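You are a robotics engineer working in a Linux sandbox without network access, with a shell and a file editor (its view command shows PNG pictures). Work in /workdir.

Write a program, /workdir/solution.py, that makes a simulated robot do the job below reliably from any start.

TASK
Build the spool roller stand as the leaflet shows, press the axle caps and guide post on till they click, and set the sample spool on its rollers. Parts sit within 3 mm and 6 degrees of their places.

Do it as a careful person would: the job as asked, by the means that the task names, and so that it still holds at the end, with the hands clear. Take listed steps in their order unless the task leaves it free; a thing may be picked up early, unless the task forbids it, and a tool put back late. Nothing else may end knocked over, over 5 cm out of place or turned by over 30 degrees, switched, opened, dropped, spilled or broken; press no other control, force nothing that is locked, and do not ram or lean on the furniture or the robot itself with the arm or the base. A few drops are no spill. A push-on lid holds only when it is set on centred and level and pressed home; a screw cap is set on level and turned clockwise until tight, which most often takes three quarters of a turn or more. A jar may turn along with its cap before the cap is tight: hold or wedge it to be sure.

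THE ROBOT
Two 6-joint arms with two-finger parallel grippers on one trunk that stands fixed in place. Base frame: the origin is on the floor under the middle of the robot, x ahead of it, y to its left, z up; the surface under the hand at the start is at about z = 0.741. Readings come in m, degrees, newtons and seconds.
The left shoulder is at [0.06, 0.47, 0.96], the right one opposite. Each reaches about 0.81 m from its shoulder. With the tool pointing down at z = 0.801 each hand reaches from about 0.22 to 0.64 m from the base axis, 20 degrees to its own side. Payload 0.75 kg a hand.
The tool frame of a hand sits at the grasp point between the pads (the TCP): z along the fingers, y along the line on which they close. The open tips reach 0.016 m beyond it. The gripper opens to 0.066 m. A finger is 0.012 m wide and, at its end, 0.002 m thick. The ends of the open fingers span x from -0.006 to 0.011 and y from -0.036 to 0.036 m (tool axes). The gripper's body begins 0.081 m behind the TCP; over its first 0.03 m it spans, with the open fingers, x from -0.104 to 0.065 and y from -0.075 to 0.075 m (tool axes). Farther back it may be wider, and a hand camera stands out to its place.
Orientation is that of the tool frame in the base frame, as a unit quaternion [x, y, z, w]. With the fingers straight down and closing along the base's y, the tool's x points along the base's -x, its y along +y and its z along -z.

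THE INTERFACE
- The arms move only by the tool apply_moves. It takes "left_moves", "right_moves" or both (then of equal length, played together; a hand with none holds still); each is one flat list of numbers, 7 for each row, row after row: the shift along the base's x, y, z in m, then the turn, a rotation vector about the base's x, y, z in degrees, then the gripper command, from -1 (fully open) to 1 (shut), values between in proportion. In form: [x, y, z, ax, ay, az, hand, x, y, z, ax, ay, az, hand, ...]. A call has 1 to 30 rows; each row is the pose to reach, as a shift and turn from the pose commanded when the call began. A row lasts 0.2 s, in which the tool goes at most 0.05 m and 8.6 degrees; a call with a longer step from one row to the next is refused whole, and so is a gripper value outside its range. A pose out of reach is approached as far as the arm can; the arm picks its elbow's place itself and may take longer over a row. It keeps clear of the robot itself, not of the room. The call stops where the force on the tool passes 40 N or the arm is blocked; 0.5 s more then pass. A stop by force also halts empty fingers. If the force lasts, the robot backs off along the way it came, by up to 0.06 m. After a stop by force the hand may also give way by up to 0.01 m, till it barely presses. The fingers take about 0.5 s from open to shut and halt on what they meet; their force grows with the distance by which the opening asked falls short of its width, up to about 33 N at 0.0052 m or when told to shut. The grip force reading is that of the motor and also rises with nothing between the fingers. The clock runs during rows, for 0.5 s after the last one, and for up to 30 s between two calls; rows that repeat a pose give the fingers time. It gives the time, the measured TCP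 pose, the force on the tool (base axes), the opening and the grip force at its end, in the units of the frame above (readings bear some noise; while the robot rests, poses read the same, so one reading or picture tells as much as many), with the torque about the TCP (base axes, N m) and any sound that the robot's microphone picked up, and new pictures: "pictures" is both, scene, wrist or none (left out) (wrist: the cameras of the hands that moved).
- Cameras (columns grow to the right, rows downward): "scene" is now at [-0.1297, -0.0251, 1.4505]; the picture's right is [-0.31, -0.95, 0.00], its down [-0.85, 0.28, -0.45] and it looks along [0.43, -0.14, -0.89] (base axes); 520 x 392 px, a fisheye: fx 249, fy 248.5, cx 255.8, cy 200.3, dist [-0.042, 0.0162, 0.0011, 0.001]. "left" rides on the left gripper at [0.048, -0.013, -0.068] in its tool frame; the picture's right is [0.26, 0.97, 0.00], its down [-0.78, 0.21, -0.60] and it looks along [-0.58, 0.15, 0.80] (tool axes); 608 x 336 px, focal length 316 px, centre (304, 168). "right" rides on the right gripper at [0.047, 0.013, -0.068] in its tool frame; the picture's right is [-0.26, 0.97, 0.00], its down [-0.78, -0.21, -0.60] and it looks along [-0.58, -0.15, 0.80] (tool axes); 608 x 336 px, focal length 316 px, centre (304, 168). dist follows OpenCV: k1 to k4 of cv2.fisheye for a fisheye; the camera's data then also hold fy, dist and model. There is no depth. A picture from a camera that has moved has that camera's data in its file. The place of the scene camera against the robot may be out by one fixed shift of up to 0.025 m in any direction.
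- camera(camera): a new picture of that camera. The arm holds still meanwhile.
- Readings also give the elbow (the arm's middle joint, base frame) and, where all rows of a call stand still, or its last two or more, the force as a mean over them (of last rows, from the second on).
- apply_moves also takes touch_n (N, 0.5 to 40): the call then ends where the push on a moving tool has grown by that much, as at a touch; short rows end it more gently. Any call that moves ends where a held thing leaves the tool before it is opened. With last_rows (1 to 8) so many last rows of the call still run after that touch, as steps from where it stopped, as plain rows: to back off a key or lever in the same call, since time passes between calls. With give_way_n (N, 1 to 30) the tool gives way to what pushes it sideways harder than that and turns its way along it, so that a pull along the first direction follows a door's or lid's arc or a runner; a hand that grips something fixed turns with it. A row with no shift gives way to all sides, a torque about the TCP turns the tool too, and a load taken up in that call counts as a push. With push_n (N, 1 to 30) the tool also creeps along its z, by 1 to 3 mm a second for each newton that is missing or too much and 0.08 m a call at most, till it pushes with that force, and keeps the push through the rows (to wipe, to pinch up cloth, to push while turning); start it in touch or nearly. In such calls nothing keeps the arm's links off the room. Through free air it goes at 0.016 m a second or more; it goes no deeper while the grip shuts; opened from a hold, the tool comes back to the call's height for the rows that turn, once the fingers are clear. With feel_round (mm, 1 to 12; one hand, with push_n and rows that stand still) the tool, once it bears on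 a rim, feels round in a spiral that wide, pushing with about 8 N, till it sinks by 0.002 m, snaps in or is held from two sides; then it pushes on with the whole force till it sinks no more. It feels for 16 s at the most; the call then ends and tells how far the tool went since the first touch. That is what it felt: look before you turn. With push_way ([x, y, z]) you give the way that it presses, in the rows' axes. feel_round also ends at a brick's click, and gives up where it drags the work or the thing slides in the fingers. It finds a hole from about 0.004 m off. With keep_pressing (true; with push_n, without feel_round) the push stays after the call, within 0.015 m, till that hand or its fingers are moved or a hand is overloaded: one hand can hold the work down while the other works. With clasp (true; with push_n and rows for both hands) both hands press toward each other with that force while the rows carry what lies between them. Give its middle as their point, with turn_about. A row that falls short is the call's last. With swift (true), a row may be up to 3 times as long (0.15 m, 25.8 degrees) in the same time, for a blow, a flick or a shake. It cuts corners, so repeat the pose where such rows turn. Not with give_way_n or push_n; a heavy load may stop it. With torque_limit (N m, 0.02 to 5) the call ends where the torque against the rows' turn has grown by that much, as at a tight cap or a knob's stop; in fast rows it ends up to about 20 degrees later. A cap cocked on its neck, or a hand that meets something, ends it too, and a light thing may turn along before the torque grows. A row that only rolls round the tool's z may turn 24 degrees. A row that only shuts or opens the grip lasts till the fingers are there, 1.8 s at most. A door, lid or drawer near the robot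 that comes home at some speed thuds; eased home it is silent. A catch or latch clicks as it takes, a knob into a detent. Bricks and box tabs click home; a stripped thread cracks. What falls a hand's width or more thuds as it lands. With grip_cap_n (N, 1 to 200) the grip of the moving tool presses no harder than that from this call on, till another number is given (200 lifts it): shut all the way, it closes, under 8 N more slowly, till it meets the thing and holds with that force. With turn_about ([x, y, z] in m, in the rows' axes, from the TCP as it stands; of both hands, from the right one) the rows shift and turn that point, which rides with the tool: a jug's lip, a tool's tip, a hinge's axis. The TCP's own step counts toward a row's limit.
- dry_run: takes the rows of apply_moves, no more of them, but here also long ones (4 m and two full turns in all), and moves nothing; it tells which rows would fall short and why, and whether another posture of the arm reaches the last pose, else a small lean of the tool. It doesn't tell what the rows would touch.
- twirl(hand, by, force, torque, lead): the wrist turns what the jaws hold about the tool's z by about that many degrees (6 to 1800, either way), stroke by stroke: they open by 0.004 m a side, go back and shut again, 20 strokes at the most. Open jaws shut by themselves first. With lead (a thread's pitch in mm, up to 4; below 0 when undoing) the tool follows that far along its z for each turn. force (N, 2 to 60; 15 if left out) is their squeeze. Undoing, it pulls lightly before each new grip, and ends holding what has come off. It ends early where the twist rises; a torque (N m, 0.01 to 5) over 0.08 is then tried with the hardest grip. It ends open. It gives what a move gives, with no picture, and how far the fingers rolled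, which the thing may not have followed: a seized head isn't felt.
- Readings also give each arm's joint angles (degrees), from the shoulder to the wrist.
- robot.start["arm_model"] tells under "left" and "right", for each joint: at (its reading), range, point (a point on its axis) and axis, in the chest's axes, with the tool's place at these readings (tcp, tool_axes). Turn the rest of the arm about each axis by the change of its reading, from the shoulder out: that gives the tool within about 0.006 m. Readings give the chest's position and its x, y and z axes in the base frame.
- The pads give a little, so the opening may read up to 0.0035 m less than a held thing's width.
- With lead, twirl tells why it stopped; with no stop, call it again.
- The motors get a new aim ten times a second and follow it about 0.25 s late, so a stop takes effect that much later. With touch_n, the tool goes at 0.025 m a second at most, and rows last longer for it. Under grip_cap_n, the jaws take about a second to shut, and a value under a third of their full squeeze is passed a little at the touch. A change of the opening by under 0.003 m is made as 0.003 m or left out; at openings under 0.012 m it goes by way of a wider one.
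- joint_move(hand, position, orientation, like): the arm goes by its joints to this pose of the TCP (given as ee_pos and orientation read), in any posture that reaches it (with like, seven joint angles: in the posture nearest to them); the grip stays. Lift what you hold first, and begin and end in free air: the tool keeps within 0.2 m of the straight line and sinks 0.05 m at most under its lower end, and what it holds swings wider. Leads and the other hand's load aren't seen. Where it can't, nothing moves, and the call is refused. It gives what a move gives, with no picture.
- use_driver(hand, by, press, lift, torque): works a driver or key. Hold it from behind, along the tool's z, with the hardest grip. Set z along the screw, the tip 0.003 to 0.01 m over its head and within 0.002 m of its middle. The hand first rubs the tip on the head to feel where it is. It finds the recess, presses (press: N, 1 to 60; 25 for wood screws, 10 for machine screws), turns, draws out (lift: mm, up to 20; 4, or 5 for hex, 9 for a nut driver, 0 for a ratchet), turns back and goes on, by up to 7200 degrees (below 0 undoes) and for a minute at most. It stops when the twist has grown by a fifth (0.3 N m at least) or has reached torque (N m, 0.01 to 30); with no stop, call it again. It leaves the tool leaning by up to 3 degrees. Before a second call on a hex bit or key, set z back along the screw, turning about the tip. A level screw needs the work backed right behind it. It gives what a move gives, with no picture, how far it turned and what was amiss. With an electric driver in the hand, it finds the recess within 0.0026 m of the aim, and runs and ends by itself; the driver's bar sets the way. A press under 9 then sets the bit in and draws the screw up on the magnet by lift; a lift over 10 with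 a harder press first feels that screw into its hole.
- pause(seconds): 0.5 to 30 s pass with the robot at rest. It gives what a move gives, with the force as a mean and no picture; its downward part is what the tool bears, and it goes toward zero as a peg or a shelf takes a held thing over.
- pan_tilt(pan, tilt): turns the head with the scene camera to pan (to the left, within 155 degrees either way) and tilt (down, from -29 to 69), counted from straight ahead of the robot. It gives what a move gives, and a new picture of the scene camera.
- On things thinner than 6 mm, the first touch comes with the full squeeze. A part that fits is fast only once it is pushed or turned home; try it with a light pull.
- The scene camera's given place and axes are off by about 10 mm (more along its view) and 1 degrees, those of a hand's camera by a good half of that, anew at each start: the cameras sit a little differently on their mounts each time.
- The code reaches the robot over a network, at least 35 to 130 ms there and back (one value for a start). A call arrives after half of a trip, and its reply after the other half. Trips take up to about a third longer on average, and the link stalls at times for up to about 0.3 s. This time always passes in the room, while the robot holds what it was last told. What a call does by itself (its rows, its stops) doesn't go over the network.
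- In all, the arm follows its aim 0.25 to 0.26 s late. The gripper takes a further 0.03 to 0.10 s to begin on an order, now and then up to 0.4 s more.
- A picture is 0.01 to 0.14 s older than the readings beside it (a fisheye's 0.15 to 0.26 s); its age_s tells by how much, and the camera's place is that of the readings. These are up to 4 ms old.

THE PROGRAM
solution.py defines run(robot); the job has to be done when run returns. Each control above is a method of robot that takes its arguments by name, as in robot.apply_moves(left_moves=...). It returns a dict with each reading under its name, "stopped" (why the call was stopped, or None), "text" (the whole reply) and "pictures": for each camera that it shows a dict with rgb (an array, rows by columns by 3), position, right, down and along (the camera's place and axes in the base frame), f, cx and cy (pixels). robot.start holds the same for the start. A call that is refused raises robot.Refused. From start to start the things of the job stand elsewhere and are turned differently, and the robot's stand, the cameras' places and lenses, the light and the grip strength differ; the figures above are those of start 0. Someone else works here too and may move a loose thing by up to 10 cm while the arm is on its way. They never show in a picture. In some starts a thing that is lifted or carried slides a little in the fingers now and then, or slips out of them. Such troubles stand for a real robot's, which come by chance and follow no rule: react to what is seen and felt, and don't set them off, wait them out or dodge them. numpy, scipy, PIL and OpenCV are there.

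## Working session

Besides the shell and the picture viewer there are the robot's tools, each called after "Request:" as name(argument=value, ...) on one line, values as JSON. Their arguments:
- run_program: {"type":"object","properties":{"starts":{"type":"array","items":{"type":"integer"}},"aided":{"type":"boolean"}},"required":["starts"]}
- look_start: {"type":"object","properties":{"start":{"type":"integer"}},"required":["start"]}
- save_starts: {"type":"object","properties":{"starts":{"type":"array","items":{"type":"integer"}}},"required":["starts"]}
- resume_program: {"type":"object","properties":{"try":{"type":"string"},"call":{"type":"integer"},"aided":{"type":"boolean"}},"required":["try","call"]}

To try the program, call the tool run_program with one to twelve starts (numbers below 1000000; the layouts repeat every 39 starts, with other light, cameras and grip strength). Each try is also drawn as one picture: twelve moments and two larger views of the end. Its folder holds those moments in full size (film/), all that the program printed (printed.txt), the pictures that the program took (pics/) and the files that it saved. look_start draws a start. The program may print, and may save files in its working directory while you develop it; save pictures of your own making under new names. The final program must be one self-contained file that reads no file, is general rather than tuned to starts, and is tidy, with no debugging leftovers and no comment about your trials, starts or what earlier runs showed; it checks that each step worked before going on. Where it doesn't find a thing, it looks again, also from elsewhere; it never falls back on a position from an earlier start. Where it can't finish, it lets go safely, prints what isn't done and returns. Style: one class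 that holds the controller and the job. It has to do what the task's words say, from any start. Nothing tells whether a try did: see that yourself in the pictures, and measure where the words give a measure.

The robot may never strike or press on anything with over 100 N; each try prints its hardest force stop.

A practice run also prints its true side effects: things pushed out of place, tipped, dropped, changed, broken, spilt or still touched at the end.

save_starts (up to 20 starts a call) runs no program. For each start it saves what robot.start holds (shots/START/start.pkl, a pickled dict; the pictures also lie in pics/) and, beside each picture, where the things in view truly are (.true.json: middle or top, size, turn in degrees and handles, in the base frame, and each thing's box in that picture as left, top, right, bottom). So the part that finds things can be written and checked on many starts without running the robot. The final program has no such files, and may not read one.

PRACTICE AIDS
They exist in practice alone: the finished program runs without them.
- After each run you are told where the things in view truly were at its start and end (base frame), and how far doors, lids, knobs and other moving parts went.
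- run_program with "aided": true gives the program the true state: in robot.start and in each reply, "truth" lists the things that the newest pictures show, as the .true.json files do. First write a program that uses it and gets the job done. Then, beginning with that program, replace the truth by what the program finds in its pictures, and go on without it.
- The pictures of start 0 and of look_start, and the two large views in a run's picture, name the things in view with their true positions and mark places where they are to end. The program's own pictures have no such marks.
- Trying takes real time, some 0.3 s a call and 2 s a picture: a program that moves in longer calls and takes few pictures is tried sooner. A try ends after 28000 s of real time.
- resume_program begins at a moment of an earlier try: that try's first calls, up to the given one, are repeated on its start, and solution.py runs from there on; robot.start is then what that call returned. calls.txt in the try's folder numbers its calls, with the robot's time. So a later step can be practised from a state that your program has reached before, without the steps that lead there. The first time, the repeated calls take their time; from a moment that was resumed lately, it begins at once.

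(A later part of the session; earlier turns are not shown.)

View /workdir/start0/pics/000_scene.png

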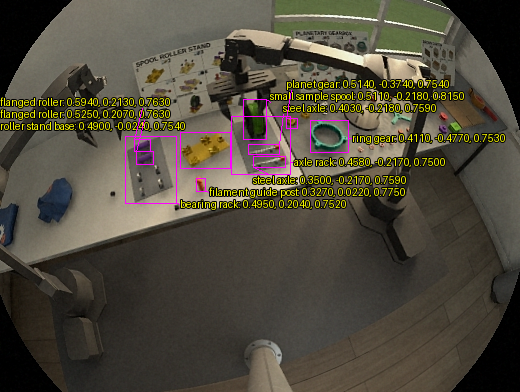

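```bash
cd /workdir && cat tools/fitbase.py && cat tools/mont.py tools/lay2.py && ls runs/009_start176/pics runs/008_start176/pics runs/006_start21/pics && python tools/lay2.py $(seq 0 39)
```

```text
import sys; sys.path.insert(0,'/workdir/tools')
from vis0 import *
par=dict(t=3.,y1=-20.,y2=64.,px=36.,pl=15.,wi=4.,wo=6.5,wt=5.2,hc=21.,H=25.,nw=5.,nh=17.,eh=21.,el=12.5,vz=7.,cx=17.,cw=2.5,cl=14.,ch=14.,ce=11.,sy=-66.,so=9.3,si=6.3,sc=7.3,sh=15.,sd=13.,W=43.,L=80.,bev=0.7,f=315.5)
def solids(p):
    g=type('p',(),p); b=g.bev
    S=[np.vstack([box(-g.W,g.W,-g.L,g.L,0,1)[[0,1,5,4]]+[0,0,b],box(-g.W,g.W,-g.L,g.L,0,1)[[0,1,5,4]]+[0,0,g.t-b]])]
    for y in (g.y1,g.y2):
        for sx in (1,-1):
            for sy in (1,-1):
                o=[sx*g.px,y,0]
                for sw in (1,-1):
                    S.append(prism(1,sy*g.nw,sy*g.pl,[(sw*g.wi,1),(sw*g.wo,1),(sw*g.wo,g.H),(sw*g.wt,g.H),(sw*g.wi,g.hc)])+o)
                S.append(box(sy*g.wi,sy*g.wo,-g.nw,g.nw,1,g.nh)+o)
                S.append(prism(0,-g.wi,g.wi,[(0,1),(sy*g.pl,1),(sy*g.pl,g.eh),(sy*g.el,g.eh),(0,g.vz)])+o)
                S.append(prism(0,-g.cw,g.cw,[(0,1),(sy*g.cl,1),(sy*g.cl,g.ch),(sy*g.ce,g.ch),(0,3.2)])+[sx*g.cx,y,0])
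    for s in (1,-1):
        w=[(s*g.si,1),(s*g.so,1),(s*g.so,g.sh),(s*g.sc,g.sh),(s*g.si,g.sd)]
        S+=[prism(a,-g.so,g.so,w)+[0,g.sy,0] for a in (0,1)]
    return S
def meas(S,T,rgb,R,inner,f=F):
    i,uv,n,outer=visible(S,T); uv=proj(app(T,S['P'][i]),f)
    s,pr=profile(rgb,uv,n,R)
    y=(pr[...,0]+pr[...,1])/2-1.15*pr[...,2]
    go=y[:,:-2]-y[:,2:]; l=pr@[0.4,0.5,0.1]; gi=np.abs(l[:,:-2]-l[:,2:])
    d,st=peak(s[1:-1],np.where(outer[:,None],go,gi),R)
    ok=np.where(outer,(st>8)&(l[:,-1]>75),(st>4)&inner&(y.min(1)>20))
    return i[ok],(uv+n*d[:,None])[ok],n[ok],outer[ok]
def step(T,x): return T@pose(x[:3]/1000,x[3:])
def fit(S,T,rgb,sched=((25,0),(20,0),(12,0),(8,0),(4,0),(3,0))):
    for R,inner in sched:
        i,q,n,o=meas(S,T,rgb,R,bool(inner))
        for it in range(4):
            res=lambda T:((proj(app(T,S['P'][i]))-q)*n).sum(1)
            r=res(T); J=np.array([(res(step(T,np.eye(6)[k]*.01))-r)/.01 for k in range(6)]).T
            w=1/(1+(r/(R/4))**2)
            T=step(T,-np.linalg.solve(J.T@(J*w[:,None])+np.eye(6)*R,J.T@(w*r)))
    return T
if __name__=='__main__':
    log=pickle.load(open('runs/008_start176/log.pkl','rb'))
    B=pose([0.472,-0.408,0.7303],[0,0,-84])
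    S=shape(solids(par)); print(len(S['P']))
    pics=[l[2]['pictures']['right'] for l in log]; ims=[p['rgb'].astype(np.float32) for p in pics]
    Ts=[fit(S,inv(campose(p))@B,im) for p,im in zip(pics,ims)]
    for rnd,R in enumerate((4,4,3,3,2,2,1.5,1.5,1.5)):
        keys=[k for k in par if k not in ('L','t','vz')+(('f','bev','W') if rnd<3 else ())]
        S=shape(solids(par)); M=[meas(S,T,im,R,True,par['f']) for T,im in zip(Ts,ims)]
        for it in range(3):
            S1=shape(solids(par),like=S)
            def res(S,Ts,f): return np.concatenate([((proj(app(T,S['P'][i]),f)-q)*n).sum(1) for T,(i,q,n,o) in zip(Ts,M)])
            r=res(S1,Ts,par['f']); J=[]
            for k in keys:
                p=dict(par); p[k]+=.01; J.append((res(shape(solids(p),like=S),Ts,p['f'])-r)/.01)
            idx=np.concatenate([[j]*len(m[0]) for j,m in enumerate(M)])
            Jp=[(res(S1,[step(T,np.eye(6)[k]*.01) for T in Ts],par['f'])-r)/.01 for k in range(6)]
            J+=[Jp[k]*(idx==j) for j in range(len(Ts)) for k in range(6)]
            J=np.array(J).T; w=1/(1+(r/(R/4))**2)
            x=-np.linalg.solve(J.T@(J*w[:,None])+np.eye(J.shape[1])*.3,J.T@(w*r))
            for k,d in zip(keys,x): par[k]+=d
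            Ts=[step(T,d) for T,d in zip(Ts,x[len(keys):].reshape(-1,6))]
        print(R,len(r),np.median(abs(r)))
    print({k:round(float(v),2) for k,v in par.items()})
    for p,T,l in zip(pics,Ts,log):
        Ct=B@inv(T); Cr=campose(p)
        print(np.round(np.r_[(Ct-Cr)[:3,3]*1000,vec(Ct@inv(Cr))[3:]],1),np.round(vec(inv(Cr)@Ct),1),l[3]['right_joint angles'])
    out=[]
    for j in (2,11,12,3):
        i,uv,n,o=visible(S,Ts[j]); uv=proj(app(Ts[j],S['P'][i]),par['f']); out.append(draw(ims[j],[(uv[o],(255,0,0)),(uv[~o],(0,0,255))],3,(150,30,450,280)))
    mont(out,2)
import sys,cv2,numpy as np
# mont.py out cols scale rot files...
out,cols,sc,rot=sys.argv[1],int(sys.argv[2]),float(sys.argv[3]),int(sys.argv[4])
ims=[]
for f in sys.argv[5:]:
    im=cv2.imread(f)
    if rot: im=im[::-1,::-1].copy()
    im=cv2.resize(im,None,fx=sc,fy=sc,interpolation=cv2.INTER_CUBIC if sc>1 else cv2.INTER_AREA)
    cv2.putText(im,f.split('/')[-1][:-4],(3,12),0,0.4,(0,255,0),1)
    ims.append(im)
H=max(i.shape[0] for i in ims);W=max(i.shape[1] for i in ims)
ims=[cv2.copyMakeBorder(i,0,H-i.shape[0],0,W-i.shape[1],0) for i in ims]
while len(ims)%cols: ims.append(ims[0]*0)
cv2.imwrite(out,np.vstack([np.hstack(ims[i:i+cols]) for i in range(0,len(ims),cols)]))
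import sys; sys.path.insert(0,'tools')
from lay import things
for s in map(int,sys.argv[1:]):
    T=things(s)
    o=f'{s:3d} '
    for n,k in (('roller stand base','B'),('bearing rack','BR'),('axle rack','AR'),('filament guide post','P'),('black axle cap','C')):
        for t in T:
            if t['name']==n: o+=f"{k}({t['centre'][0]:.2f},{t['centre'][1]:+.2f},{t['yaw']:4.0f}) "
    print(o, [t['foot_top_z'][0] for t in T if t['name']=='roller stand base'])
runs/006_start21/pics:
000_left.json
000_left.png
000_right.json
000_right.png
000_scene.json
000_scene.png
003_left.json
003_left.png
006_left.json
006_left.png
008_left.json
008_left.png
010_left.json
010_left.png
014_left.json
014_left.png
016_left.json
016_left.png
018_left.json
018_left.png
020_left.json
020_left.png
023_left.json
023_left.png
025_left.json
025_left.png

runs/008_start176/pics:
000_left.json
000_left.png
000_right.json
000_right.png
000_scene.json
000_scene.png
006_right.json
006_right.png
011_right.json
011_right.png
015_right.json
015_right.png
020_right.json
020_right.png
025_right.json
025_right.png
030_right.json
030_right.png
035_right.json
035_right.png
040_right.json
040_right.png
045_right.json
045_right.png
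050_right.json
050_right.png
055_right.json
055_right.png
060_right.json
060_right.png
065_right.json
065_right.png
070_right.json
070_right.png
075_right.json
075_right.png
080_right.json
080_right.png

runs/009_start176/pics:
000_left.json
000_left.png
000_right.json
000_right.png
000_scene.json
000_scene.png
006_right.json
006_right.png
011_right.json
011_right.png
015_right.json
015_right.png
020_right.json
020_right.png
025_right.json
025_right.png
030_right.json
030_right.png
034_right.json
034_right.png
039_right.json
039_right.png
044_right.json
044_right.png
049_right.json
049_right.png
054_right.json
054_right.png
059_right.json
059_right.png
063_right.json
063_right.png
068_right.json
068_right.png
073_right.json
073_right.png
078_right.json
078_right.png
082_right.json
082_right.png
087_right.json
087_right.png
093_right.json
093_right.png
097_right.json
097_right.png
102_right.json
102_right.png
107_right.json
107_right.png
  0 B(0.49,-0.02,  17) BR(0.49,+0.20, -85) AR(0.46,-0.22, -92) P(0.33,+0.02,-114) C(0.42,+0.35,  75)  [0.741]
  1 B(0.41,+0.03, -45) BR(0.53,+0.26,-116) AR(0.48,-0.20, -99) P(0.29,-0.08,-101) C(0.34,+0.33,  60) C(0.34,+0.24,  88)  [0.749]
  2 B(0.33,-0.00,  -2) BR(0.49,+0.20,-112) AR(0.50,-0.22, -79) P(0.31,-0.15, -55)  [0.749]
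  3 B(0.46,-0.03, 111) BR(0.52,+0.20, -84) AR(0.53,-0.25,-102) P(0.31,-0.14,-121) C(0.39,+0.08, 119)  [0.746]
  4 B(0.41,+0.01,  90) BR(0.44,+0.17, -91) AR(0.50,-0.19,-103) P(0.30,-0.16,-100)  [0.738]
  5 B(0.51,+0.06, -34) BR(0.55,+0.25, -84) AR(0.62,-0.15, -92) P(0.44,-0.17, -58) C(0.37,+0.28,  91) C(0.37,+0.22,  69)  [0.732]
  6 B(0.43,+0.02,  69) BR(0.57,+0.21, -70) AR(0.57,-0.23,-104) P(0.39,-0.13, -72) C(0.37,+0.30,  88) C(0.36,+0.21, 125)  [0.738]
  7 B(0.57,-0.02,  13) BR(0.47,+0.16, -89) AR(0.53,-0.27, -90) P(0.34,-0.24,-113)  [0.741]
  8 B(0.38,-0.08, 151) BR(0.43,+0.14, -96) AR(0.47,-0.27, -86) P(0.31,-0.25, -52) C(0.29,+0.27,  79)  [0.74]
  9 B(0.49,-0.16, 152) BR(0.53,+0.08, -91) AR(0.51,-0.38, -89) P(0.39,-0.16, -60) C(0.37,+0.09, 122) C(0.39,-0.03, 109)  [0.75]
 10 B(0.36,-0.07,  41) BR(0.53,+0.18,-112) AR(0.45,-0.28, -91) P(0.26,-0.17, -84)  [0.734]
 11 B(0.37,-0.08, -19) BR(0.44,+0.14, -77) AR(0.46,-0.29, -96) P(0.27,-0.15, -59)  [0.74]
 12 B(0.44,-0.05,-107) BR(0.52,+0.21, -70) AR(0.50,-0.25, -94) P(0.28,-0.07,-107)  [0.744]
 13 B(0.46,-0.06,-161) BR(0.51,+0.15, -92) AR(0.54,-0.26, -91) P(0.29,-0.16, -81)  [0.748]
 14 B(0.61,+0.11,  99) BR(0.52,+0.31, -70) AR(0.56,-0.14, -75) P(0.36,+0.07, -99) C(0.43,+0.15,  84)  [0.745]
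 15 B(0.47,-0.05, 174) BR(0.48,+0.16, -95) AR(0.46,-0.25, -97) P(0.29,-0.11, -57) C(0.30,+0.10,  94) C(0.36,+0.02,  63)  [0.744]
 16 B(0.42,+0.09, 145) BR(0.53,+0.30, -80) AR(0.50,-0.14, -86) P(0.32,-0.03, -75) C(0.36,+0.28, 121)  [0.732]
 17 B(0.54,+0.14, -63) BR(0.53,+0.33, -99) AR(0.57,-0.14, -90) P(0.37,-0.08, -57) C(0.36,+0.30,  95) C(0.33,+0.25,  72)  [0.733]
 18 B(0.52,-0.11, -24) BR(0.55,+0.11, -94) AR(0.52,-0.36, -99) P(0.39,-0.22, -89) C(0.39,+0.18,  88) C(0.38,+0.11,  69)  [0.743]
 19 B(0.56,+0.02,  54) BR(0.54,+0.23, -94) AR(0.51,-0.16, -94) P(0.28,-0.07,-105) C(0.34,+0.07,  75)  [0.75]
 20 B(0.47,-0.41, -84) BR(0.61,-0.20,-119) AR(0.30,-0.51,-138) P(0.31,-0.29,-149) C(0.48,-0.06,  63) C(0.39,-0.17,  24)  [0.731]
 21 B(0.40,+0.23,-166) BR(0.35,+0.44, -48) AR(0.57,+0.12, -55) P(0.36,+0.10, -40)  [0.736]
 22 B(0.48,-0.09,  16) BR(0.51,+0.14, -95) AR(0.50,-0.33, -93) P(0.32,-0.27,-120)  [0.745]
 23 B(0.53,-0.01,  12) BR(0.57,+0.23, -72) AR(0.54,-0.24, -92) P(0.35,-0.04, -90) C(0.39,+0.31, 100) C(0.34,+0.09,  52)  [0.747]
 24 B(0.44,-0.02,  77) BR(0.50,+0.17, -99) AR(0.47,-0.26, -94) P(0.39,-0.11, -63) C(0.35,+0.29,  88)  [0.744]
 25 B(0.52,-0.01,  83) BR(0.53,+0.15, -97) AR(0.52,-0.21, -97) P(0.28,-0.16, -86) C(0.34,+0.18,  98) C(0.41,+0.03,  82)  [0.738]
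 26 B(0.41,-0.07,  39) BR(0.56,+0.15, -79) AR(0.54,-0.31,-109) P(0.35,-0.26,-100) C(0.35,+0.14,  71) C(0.35,+0.07,  59)  [0.731]
 27 B(0.49,+0.09, 169) BR(0.44,+0.29, -77) AR(0.55,-0.18, -84) P(0.35,-0.07,-119)  [0.737]
 28 B(0.46,-0.05,  46) BR(0.52,+0.16,-103) AR(0.49,-0.27,-112) P(0.31,-0.16, -94) C(0.35,+0.20,  78) C(0.32,+0.14,  51)  [0.733]
 29 B(0.39,+0.10,  90) BR(0.53,+0.33, -97) AR(0.60,-0.12, -73) P(0.42,-0.05,-109)  [0.736]
 30 B(0.51,+0.02,-151) BR(0.44,+0.22, -77) AR(0.49,-0.20, -87) P(0.31,-0.09,-126)  [0.741]
 31 B(0.55,-0.08,  93) BR(0.48,+0.16, -93) AR(0.46,-0.24, -87) P(0.27,-0.22, -79)  [0.744]
 32 B(0.53,-0.03, 175) BR(0.53,+0.17,-105) AR(0.47,-0.21, -92) P(0.30,-0.18,-126) C(0.36,+0.26,  95) C(0.33,+0.12,  49)  [0.74]
 33 B(0.41,+0.06,  53) BR(0.55,+0.28, -94) AR(0.54,-0.18, -84) P(0.49,-0.06, -53) C(0.36,+0.19, 119)  [0.741]
 34 B(0.56,-0.07, -38) BR(0.53,+0.18, -93) AR(0.51,-0.31, -94) P(0.38,-0.19, -61) C(0.37,+0.07, 110) C(0.33,+0.10,  93)  [0.734]
 35 B(0.46,+0.03, 153) BR(0.51,+0.27, -71) AR(0.50,-0.20, -92) P(0.29,-0.09,-118) C(0.29,+0.33,  83) C(0.31,+0.19, 101)  [0.747]
 36 B(0.57,+0.00,-178) BR(0.55,+0.23, -74) AR(0.49,-0.23, -90) P(0.38,-0.07, -68)  [0.749]
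 37 B(0.45,+0.01,-141) BR(0.46,+0.25, -93) AR(0.43,-0.20, -85) P(0.30,+0.01,-115)  [0.742]
 38 B(0.47,+0.01,  49) BR(0.49,+0.27, -65) AR(0.52,-0.20, -90) P(0.31,-0.09,-111)  [0.734]
 39 B(0.49,-0.02,  17) BR(0.49,+0.20, -85) AR(0.46,-0.22, -92) P(0.33,+0.02,-114) C(0.42,+0.35,  75)  [0.736]
```

```bash
cd /workdir && python tools/mont.py v/a.png 3 1 1 runs/009_start176/pics/0{06,11,15,20,25,30,34,39,44}_right.png && python tools/mont.py v/b.png 3 1 1 runs/009_start176/pics/{059,063,068,078,082,087,097,102,107}_right.png
```

```text
(no output)
```

View /workdir/v/a.png

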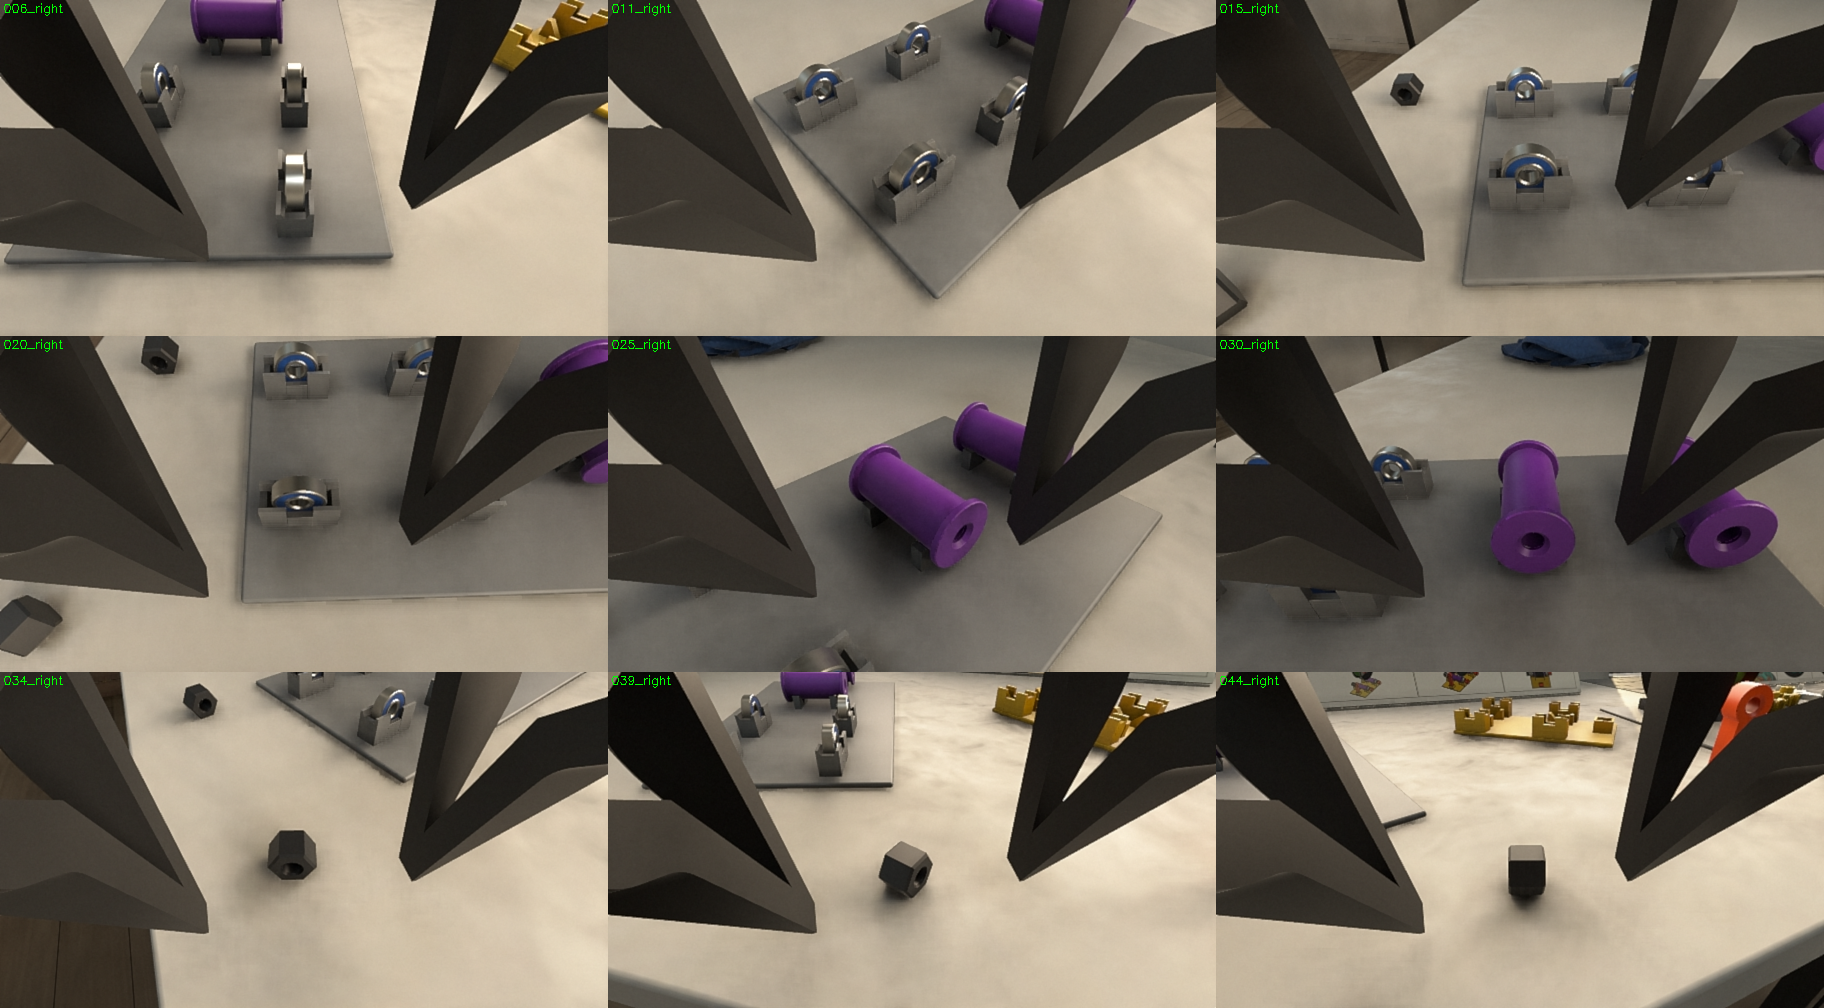

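View /workdir/v/b.png

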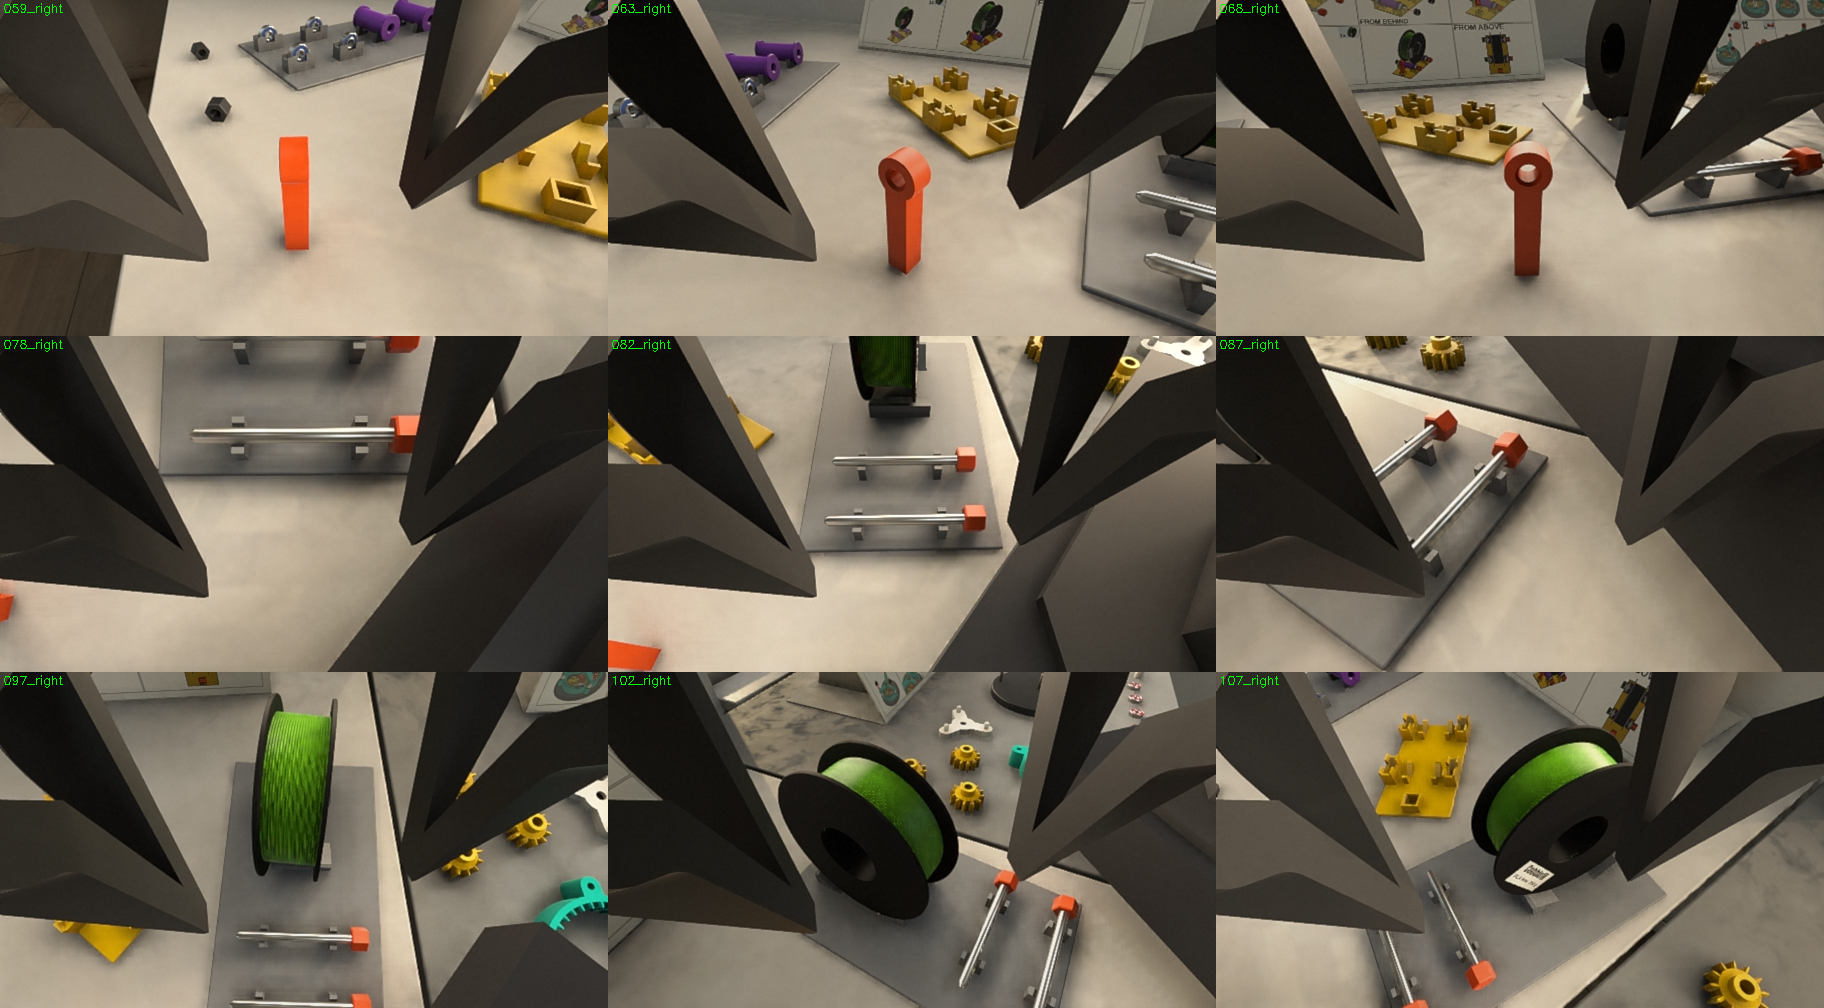

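```bash
cd /workdir && cat tools/an1.py | head -40; python - <<'E'
import pickle,numpy as np
s=pickle.load(open('shots/0/start.pkl','rb'))
print(s['arm_model']['right'])
print(s['arm_model']['left'])
print({k:v for k,v in s['pictures']['scene'].items() if k!='rgb'})
print({k:v for k,v in s['pictures']['left'].items() if k!='rgb'})
print(s.keys())
E
cat shots/1/pics/*scene*.true.json | head -c 1500
```

```text
import sys; sys.path.insert(0,'/workdir/tools')
from exlib import *
np.set_printoptions(precision=2,formatter={'float':lambda x:'%5.2f'%x})
def jac(h,q):
    p,R=fk(h,q); J=[]
    for k in range(6):
        a,b=fk(h,q+np.eye(6)[k]*.01); J.append(np.r_[a-p,(b*R.inv()).as_rotvec()]/np.radians(.01))
    return np.array(J).T
def meas(h,r):
    q=np.delete(r[h+'_joint angles'],2)*(1 if h=='right' else np.array([-1,1,1,-1,1,-1]))
    p,R=fk(h,q); e=np.r_[r[h+'_ee_pos']-p,(Rot.from_quat(r[h+'_orientation'])*R.inv()).as_rotvec()]
    W=np.r_[[1/1e-4]*3,[1/np.radians(.06)]*3]; A=np.vstack([jac(h,q)*W[:,None]*np.pi/180,np.eye(6)/.04])
    return q+np.linalg.lstsq(A,np.r_[e*W,np.zeros(6)],rcond=None)[0],e
if __name__=='__main__':
  ims=[]
  for f in sys.argv[1:]:
    L=pickle.load(open(f+'/log.pkl','rb')); print(f); D=[]
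    for tag,h,qc,r in L:
        q,e=meas(h,r); tau=jac(h,q).T@np.r_[r.get(h+'_mean force',r[h+'_contact_force']),r[h+'_wrist_torque']]
        if tag!='stair' and f==sys.argv[1] or tag=='sync' or tag=='press' and fk(h,qc)[0][2]<0.69: print(tag.ljust(6),q-qc,tau,np.array(r[h+'_contact_force']),r[h+'_ee_pos'])
        if tag=='stair': D.append((qc,q,e))
    D=np.array(D); print('fk err',D[:,2].mean(0)*1000,D[:,2].std(0)*1000); row=[]
    for j in range(6):
        im=np.full((250,300,3),255,np.uint8)
        for k in range(-2,3): cv2.line(im,(0,125+k*50),(300,125+k*50),(200,200,200))
        pts=np.c_[150+(D[:,0,j]-D[0,0,j])*55,125-(D[:,1,j]-D[:,0,j])*100].astype(np.int32)
        cv2.polylines(im,[pts],False,(0,0,255),1,cv2.LINE_AA); row.append(im)
    ims.append(np.hstack(row))
  cv2.imwrite('v/a.png',np.vstack(ims))
{'at': [51.52, 14.55, 0.0, 77.29, 0.07, 89.45, 51.18], 'range': [[-175.0, 175.0], [-104.0, 70.0], [0.0, 0.0], [2.0, 178.0], [-175.0, 175.0], [-105.0, 126.0], [-175.0, 175.0]], 'point': [[0.06, -0.47, -0.048], [0.06, -0.47, 0.0], [0.06, -0.47, 0.0], [0.1428, -0.3659, 0.2754], [0.2672, -0.2094, 0.269], [0.3294, -0.1311, 0.2657], [0.3278, -0.1329, 0.161]], 'axis': [[0.0, 0.0, 1.0], [-0.7828, 0.6222, 0.0], [0.0, 0.0, 0.0], [-0.7828, 0.6222, 0.0], [0.6219, 0.7824, -0.0322], [-0.7828, 0.6223, 0.0012], [-0.0151, -0.017, -0.9997]], 'slides': [False, False, False, False, False, False, False], 'tcp': [0.3264, -0.1345, 0.066], 'tool_axes': [[-0.9999, -0.0051, 0.0144], [-0.0053, 0.9998, -0.0169], [-0.0143, -0.017, -0.9998]]}
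{'at': [40.85, 8.88, 0.0, 80.29, 0.05, 92.2, 40.67], 'range': [[-175.0, 175.0], [-104.0, 70.0], [0.0, 0.0], [2.0, 178.0], [-175.0, 175.0], [-105.0, 126.0], [-175.0, 175.0]], 'point': [[0.06, 0.47, -0.0481], [0.06, 0.47, 0.0], [0.06, 0.47, 0.0], [0.1395, 0.4012, 0.2872], [0.2908, 0.2704, 0.2901], [0.3664, 0.205, 0.2916], [0.3645, 0.2066, 0.1869]], 'axis': [[0.0, 0.0, -1.0], [0.6541, 0.7564, 0.0], [0.0, 0.0, 0.0], [0.6541, 0.7564, 0.0], [-0.7563, 0.654, -0.0146], [0.6541, 0.7564, -0.0008], [0.0186, -0.015, 0.9997]], 'slides': [False, False, False, False, False, False, False], 'tcp': [0.3628, 0.208, 0.0919], 'tool_axes': [[-0.9998, 0.0024, 0.0178], [0.0026, 0.9999, 0.0149], [-0.0178, 0.015, -0.9997]]}
{'position': array([-0.1297, -0.0251,  1.4505]), 'right': array([-0.3092, -0.951 ,  0.    ]), 'down': array([-0.8474,  0.2755, -0.4538]), 'along': array([ 0.4316, -0.1403, -0.8911]), 'f': 249.0, 'cx': 255.8, 'cy': 200.3, 'fy': 248.5, 'dist': array([-0.042 ,  0.0162,  0.0011,  0.001 ]), 'model': 'fisheye', 'age_s': 0.164}
{'position': array([0.3158, 0.1946, 1.1206]), 'right': array([-0.2524,  0.9674,  0.02  ]), 'down': array([0.787 , 0.1932, 0.5858]), 'along': array([ 0.5629,  0.1636, -0.8102]), 'f': 315.5, 'cx': 304.0, 'cy': 168.0, 'age_s': 0.025}
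dict_keys(['stopped', 'text', 'time', 'left_ee_pos', 'left_orientation', 'left_contact_force', 'left_wrist_torque', 'left_grip_width', 'left_grip_force', 'left_joint angles', 'left_elbow', 'right_ee_pos', 'right_orientation', 'right_contact_force', 'right_wrist_torque', 'right_grip_width', 'right_grip_force', 'right_joint angles', 'right_elbow', 'chest position', 'chest axes', 'head pan, tilt', 'pictures', 'arm_model'])
{"time_s": 0.0, "things": [{"name": "roller stand base", "centre": [0.412, 0.032, 0.761], "size": [0.086, 0.16, 0.025], "yaw": -45.0, "tilt": 0, "foot_top_z": [0.749, 0.774], "box": [287, 231, 329, 277]}, {"name": "blue bearing", "centre": [0.446, 0.337, 0.769], "size": [0.022, 0.022, 0.007], "yaw": 154.0, "tilt": 90, "foot_top_z": [0.758, 0.78]}, {"name": "blue bearing", "centre": [0.415, 0.272, 0.769], "size": [0.022, 0.022, 0.007], "yaw": 154.0, "tilt": 90, "foot_top_z": [0.758, 0.78]}, {"name": "blue bearing", "centre": [0.505, 0.308, 0.769], "size": [0.022, 0.022, 0.007], "yaw": 154.0, "tilt": 90, "foot_top_z": [0.758, 0.78]}, {"name": "blue bearing", "centre": [0.473, 0.244, 0.769], "size": [0.022, 0.022, 0.007], "yaw": 154.0, "tilt": 90, "foot_top_z": [0.758, 0.78]}, {"name": "flanged roller", "centre": [0.552, 0.245, 0.771], "size": [0.03, 0.03, 0.056], "yaw": 154.0, "tilt": 90, "foot_top_z": [0.756, 0.786], "box": [258, 202, 273, 215]}, {"name": "flanged roller", "centre": [0.614, 0.214, 0.771], "size": [0.03, 0.03, 0.056], "yaw": 154.0, "tilt": 90, "foot_top_z": [0.756, 0.786], "box": [270, 195, 281, 206]}, {"name": "steel axle", "centre": [0.378, -0.191, 0.767], "size": [0.017, 0.02, 0.112], "yaw": -10.0, "tilt": 90, "foot_top_z": [0.758, 0.775], "box": [348, 267, 380, 288]}, {"name": "steel axle", "centre": [0.43, -0.199, 0.767], "size": [0.017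, 0.02, 0.112], "yaw": -10.0, "tilt": 90, "foot_top_z": [0.758, 0.775], "box": [353, 257, 383, 275]}, {"name": "small samp
```

```bash
cd /workdir && cat > src/10_head.py <<'E'
"""Builds the spool roller stand with two arms.

The hand cameras fit solid models of the parts to their pictures, so every grasp and every
insertion is aimed by what the hand sees, not by what its motors read. Lengths are in metres and
angles in radians; the solid models are written in millimetres.
"""
from itertools import product
from types import SimpleNamespace as Record

import cv2
import numpy as np
from numpy.linalg import inv, norm
from scipy.spatial.transform import Rotation

MM = 0.001
DEG = np.pi / 180
X, Y, Z = np.eye(3)
HANDS = ('left', 'right')


# ---------------------------------------------------------------- poses

def pose(shift=(0, 0, 0), turn=(0, 0, 0)):
    """The 4 x 4 matrix of a rotation vector followed by a shift."""
    T = np.eye(4)
    T[:3, :3] = cv2.Rodrigues(np.array(turn, float))[0]
    T[:3, 3] = shift
    return T


def nudge(step):
    """The pose of six numbers: a shift and a rotation vector."""
    return pose(step[:3], step[3:])


def twist(T):
    """The shift and rotation vector of a pose."""
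    return np.r_[T[:3, 3], Rotation.from_matrix(T[:3, :3]).as_rotvec()]


def apply(T, points):
    return np.asarray(points) @ T[:3, :3].T + T[:3, 3]


def gap(A, B):
    """Shift and turn that lead from pose A to pose B, in the axes that both are given in."""
    return np.r_[B[:3, 3] - A[:3, 3], twist(B @ inv(A))[3:]]


def moved(T, step):
    """Pose T shifted, and turned about its own origin, in the axes that it is given in."""
    result = pose(turn=step[3:]) @ T
    result[:3, 3] = T[:3, 3] + step[:3]
    return result


def unit(v):
    return v / (norm(v, axis=-1, keepdims=True) + 1e-12)


E
cat > src/20_arm.py <<'E'
# ---------------------------------------------------------------- the arms

SHOULDER = {'left': np.array([0.06, 0.47, 0.96]), 'right': np.array([0.06, -0.47, 0.96])}
LINKS = np.array([[0, 0, 0], [0, 0, 0], [0.05955, 0, 0.3], [0, 0, 0.3], [0, 0, 0], [0, 0, 0]])
AXES = np.array([Z, Y, Y, Z, Y, Z])
TOOL_LENGTH = 0.19974
JOINT_SIGNS = {'left': np.array([-1, 1, 1, -1, 1, -1]), 'right': np.ones(6)}
JOINT_LOW = np.radians([-120, -80, 30, -130, 14, -168])
JOINT_HIGH = np.radians([120, 66, 165, 130, 122, 168])


def chain(side, q):
    """The frames of the six joints and of the tool."""
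    frames, T = [], pose(SHOULDER[side])
    for link, axis, angle in zip(LINKS, AXES, q):
        T = T @ pose(link, axis * angle)
        frames.append(T)
    return np.array(frames + [T @ pose(Z * TOOL_LENGTH)])


def forward(side, q):
    return chain(side, q)[6]


def jacobian(side, q):
    frames = chain(side, q)
    axes = np.einsum('jab,jb->ja', frames[:6, :3, :3], AXES)
    return np.hstack([np.cross(axes, frames[6, :3, 3] - frames[:6, :3, 3]), axes]).T


def inverse(side, T):
    """Joint angles, elbow up and wrist unflipped, for a tool pose or an array of them."""
    wrist = T[..., :3, 3] - TOOL_LENGTH * T[..., :3, 2] - SHOULDER[side]
    upper, lower, span = norm(LINKS[2]), norm(LINKS[3]), norm(wrist, axis=-1)
    crook = np.arctan2(LINKS[2, 0], LINKS[2, 2])
    waist = np.arctan2(wrist[..., 1], wrist[..., 0])
    shoulder = np.arccos(wrist[..., 2] / span) - crook - np.arccos(
        np.clip((span ** 2 + upper ** 2 - lower ** 2) / (2 * span * upper), -1, 1))
    elbow = crook + np.arccos(np.clip((span ** 2 - upper ** 2 - lower ** 2) / (2 * upper * lower), -1, 1))
    forearm = Rotation.from_euler('ZY', np.stack([waist, shoulder + elbow], -1).reshape(-1, 2))
    R = forearm.inv().as_matrix().reshape(T.shape[:-2] + (3, 3)) @ T[..., :3, :3]
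    return np.stack([waist, shoulder, elbow, np.arctan2(R[..., 1, 2], R[..., 0, 2]),
                     np.arccos(np.clip(R[..., 2, 2], -1, 1)), np.arctan2(R[..., 2, 1], -R[..., 2, 0])], -1)


def leeway(q):
    """How far the joints are from the nearest end of their working range; negative beyond it."""
    return np.minimum(q - JOINT_LOW, JOINT_HIGH - q).min(-1)


def read_joints(side, reply):
    """The joint readings, sharpened by the finer reading of the tool's pose."""
    q = np.radians(np.delete(reply[side + '_joint angles'], 2)) * JOINT_SIGNS[side]
    tool = pose(reply[side + '_ee_pos'], Rotation.from_quat(reply[side + '_orientation']).as_rotvec())
    weight = np.repeat([1 / (0.07 * MM), 1 / (0.05 * DEG)], 3)
    rows = np.vstack([jacobian(side, q) * weight[:, None], np.eye(6) / (0.035 * DEG)])
    misfit = np.r_[gap(forward(side, q), tool) * weight, np.zeros(6)]
    return q + np.linalg.lstsq(rows, misfit, rcond=None)[0]


E
python - <<'E'
exec(open('/workdir/src/10_head.py').read()+open('/workdir/src/20_arm.py').read())
import pickle
np.set_printoptions(precision=3,suppress=True,linewidth=200)
E=[]
for s in range(40):
    r=pickle.load(open(f'/workdir/shots/{s}/start.pkl','rb'))
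    for h in HANDS:
        q=np.radians(np.delete(r[h+'_joint angles'],2))*JOINT_SIGNS[h]
        T=pose(r[h+'_ee_pos'],Rotation.from_quat(r[h+'_orientation']).as_rotvec())
        E.append(np.r_[gap(forward(h,q),T)*1000,(inverse(h,T)-q)/DEG])
    if s<6: print(r['chest position'],r['head pan, tilt'])
E=np.array(E); print(E.mean(0),E.std(0))
for d in (0.58,0.59,0.595,0.60):
  for dz in (0,-0.03,0.03):
    T=pose(SHOULDER['right']+[np.sqrt(d*d-dz*dz),0,dz-0.2],Y*np.pi); print(d,dz,inverse('right',T)/DEG)
E
```

```text
[0.0001, -0.0, 0.9599] [-18.0, 63.0]
[0.0001, -0.0, 0.9599] [22.0, 43.9]
[0.0, -0.0001, 0.9599] [28.8, 51.8]
[0.0, 0.0001, 0.9601] [5.3, 68.8]
[0.0, 0.0001, 0.9601] [-1.9, 65.1]
[-0.0, -0.0, 0.9599] [28.7, 58.5]
[ 0.071 -0.042 -0.049 -0.027 -0.786 -0.1   -0.003  0.002  0.007 -0.002 -0.02   0.002] [0.264 0.217 0.329 1.146 0.851 1.021 0.044 0.047 0.067 0.07  0.058 0.06 ]
0.58 0 [ 0.    62.166 44.826  0.    73.008  0.   ]
0.58 -0.03 [ 0.    65.136 44.817  0.    70.048  0.   ]
0.58 0.03 [ 0.    59.197 44.834  0.    75.968  0.   ]
0.59 0 [ 0.    65.791 37.501  0.    76.709  0.   ]
0.59 -0.03 [ 0.    68.711 37.49   0.    73.8    0.   ]
0.59 0.03 [ 0.    62.87  37.512  0.    79.618  0.   ]
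0.595 0 [ 0.    68.042 32.951  0.    79.007  0.   ]
0.595 -0.03 [ 0.    70.939 32.938  0.    76.124  0.   ]
0.595 0.03 [ 0.    65.146 32.964  0.    81.89   0.   ]
0.6 0 [ 0.    70.904 27.17   0.    81.927  0.   ]
0.6 -0.03 [ 0.    73.779 27.152  0.    79.07   0.   ]
0.6 0.03 [ 0.    68.029 27.187  0.    84.784  0.   ]
```

```bash
cd /workdir && cat > tools/mini.py <<'E'
import pickle
np.set_printoptions(precision=2,suppress=True,linewidth=200)
DOWN=pose(turn=Y*np.pi)
class Mini:
    def __init__(s,robot):
        s.r=robot; s.last=robot.start; s.log=[]; s.g={h:-1 for h in HANDS}; s.cmd={}
        for h in HANDS: s.sync(h,forward(h,read_joints(h,s.last)))
    def sync(s,h,T):
        s.last=s.r.joint_move(hand=h,position=T[:3,3].tolist(),orientation=Rotation.from_matrix(T[:3,:3]).as_quat().tolist(),like=s.last[h+'_joint angles']); s.cmd[h]=inverse(h,T)
    def send(s,paths,tag=None,**kw):
        n=max(len(p) for p in paths.values())
        for a in range(0,n,30):
            mv={}
            for h,p in paths.items():
                p=(list(p)+[p[-1]]*n)[:n][a:a+30]; T0=forward(h,s.cmd[h])
                mv[h+'_moves']=[float(x) for q in p for x in [*gap(T0,forward(h,q)),s.g[h]]]; s.cmd[h]=p[-1]
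            s.last=s.r.apply_moves(**mv,**kw)
            if s.last['stopped'] or 'out of reach' in s.last['text']:
                print('STOP',tag,s.last['stopped'],[l for l in s.last['text'].split('\n') if 'reach' in l],{h:s.cmd[h]/DEG for h in paths})
                for h in paths: s.cmd[h]=read_joints(h,s.last)
                tag='bad'; break
        s.log.append((tag,dict(s.cmd),s.last))
    def line(s,h,q):
        n=1
        while True:
            qs=np.linspace(s.cmd[h],q,n+1); Ts=[forward(h,x) for x in qs]; G=np.array([gap(a,b) for a,b in zip(Ts,Ts[1:])])
            if norm(G[:,:3],axis=1).max()<.04 and norm(G[:,3:],axis=1).max()<8*DEG: return list(qs[1:])
            n+=1
    def go(s,tag=None,**T): s.send({h:s.line(h,inverse(h,t))+[inverse(h,t)] for h,t in T.items()},tag)
    def snap(s,cam,tag): s.log.append((tag,cam,{**s.last,**s.r.camera(camera=cam)}))
    def save(s): pickle.dump(s.log,open('log.pkl','wb'))
E
cat > tools/e2.py <<'E'
def run(robot):
    m=Mini(robot); rng=np.random.default_rng(1)
    def rand(h):
        while True:
            a=rng.uniform(-25,10)*DEG*(1 if h=='left' else -1); r=rng.uniform(.28,.62)
            T=pose(SHOULDER[h]+[r*np.cos(a),r*np.sin(a),rng.uniform(0.02,0.08)],[*rng.uniform(-.6,.6,2),0])@pose(turn=Z*rng.uniform(-1,1))@DOWN
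            q=inverse(h,T)
            if leeway(q)>5*DEG: return q
    for i in range(22):
        Q={h:rand(h) for h in HANDS}; S={h:rng.choice([-1,1],6) for h in HANDS}
        d=np.array([1.2,2.4,2.2,1.2,1.2,1.2])*DEG
        m.send({h:m.line(h,Q[h]-S[h]*d*2)+[Q[h]-S[h]*d*k for k in (2,1,.5,.2,0)] for h in HANDS},('a',S))
        m.send({h:[Q[h]-S[h]*d*k for k in (.5,.8,1)] for h in HANDS},('a',{h:-S[h] for h in HANDS}))
    Q={h:inverse(h,pose(SHOULDER[h]+[.6,-.2*np.sign(SHOULDER[h][1]),0.0],-Y*.4)@DOWN) for h in HANDS}
    m.send({h:m.line(h,Q[h]) for h in HANDS})
    e6=np.eye(6)[5]*DEG
    for var in range(3):
        for i in range(16):
            q={h:Q[h]+rng.uniform(-.5,.5,6)*DEG for h in HANDS}; S={h:rng.choice([-1,1],6) for h in HANDS}
            ks=(1,1,.5,.2,.1,.03,0) if var!=2 else (1,1,.5,0)
            m.send({h:[q[h]-S[h]*d*k for k in ks]+([q[h]-S[h]*e6*2,q[h]] if var==1 else []) for h in HANDS},(var,S))
    m.save()
E
cat src/10_head.py src/20_arm.py tools/mini.py tools/e2.py > solution.py
```

```text
(no output)
```

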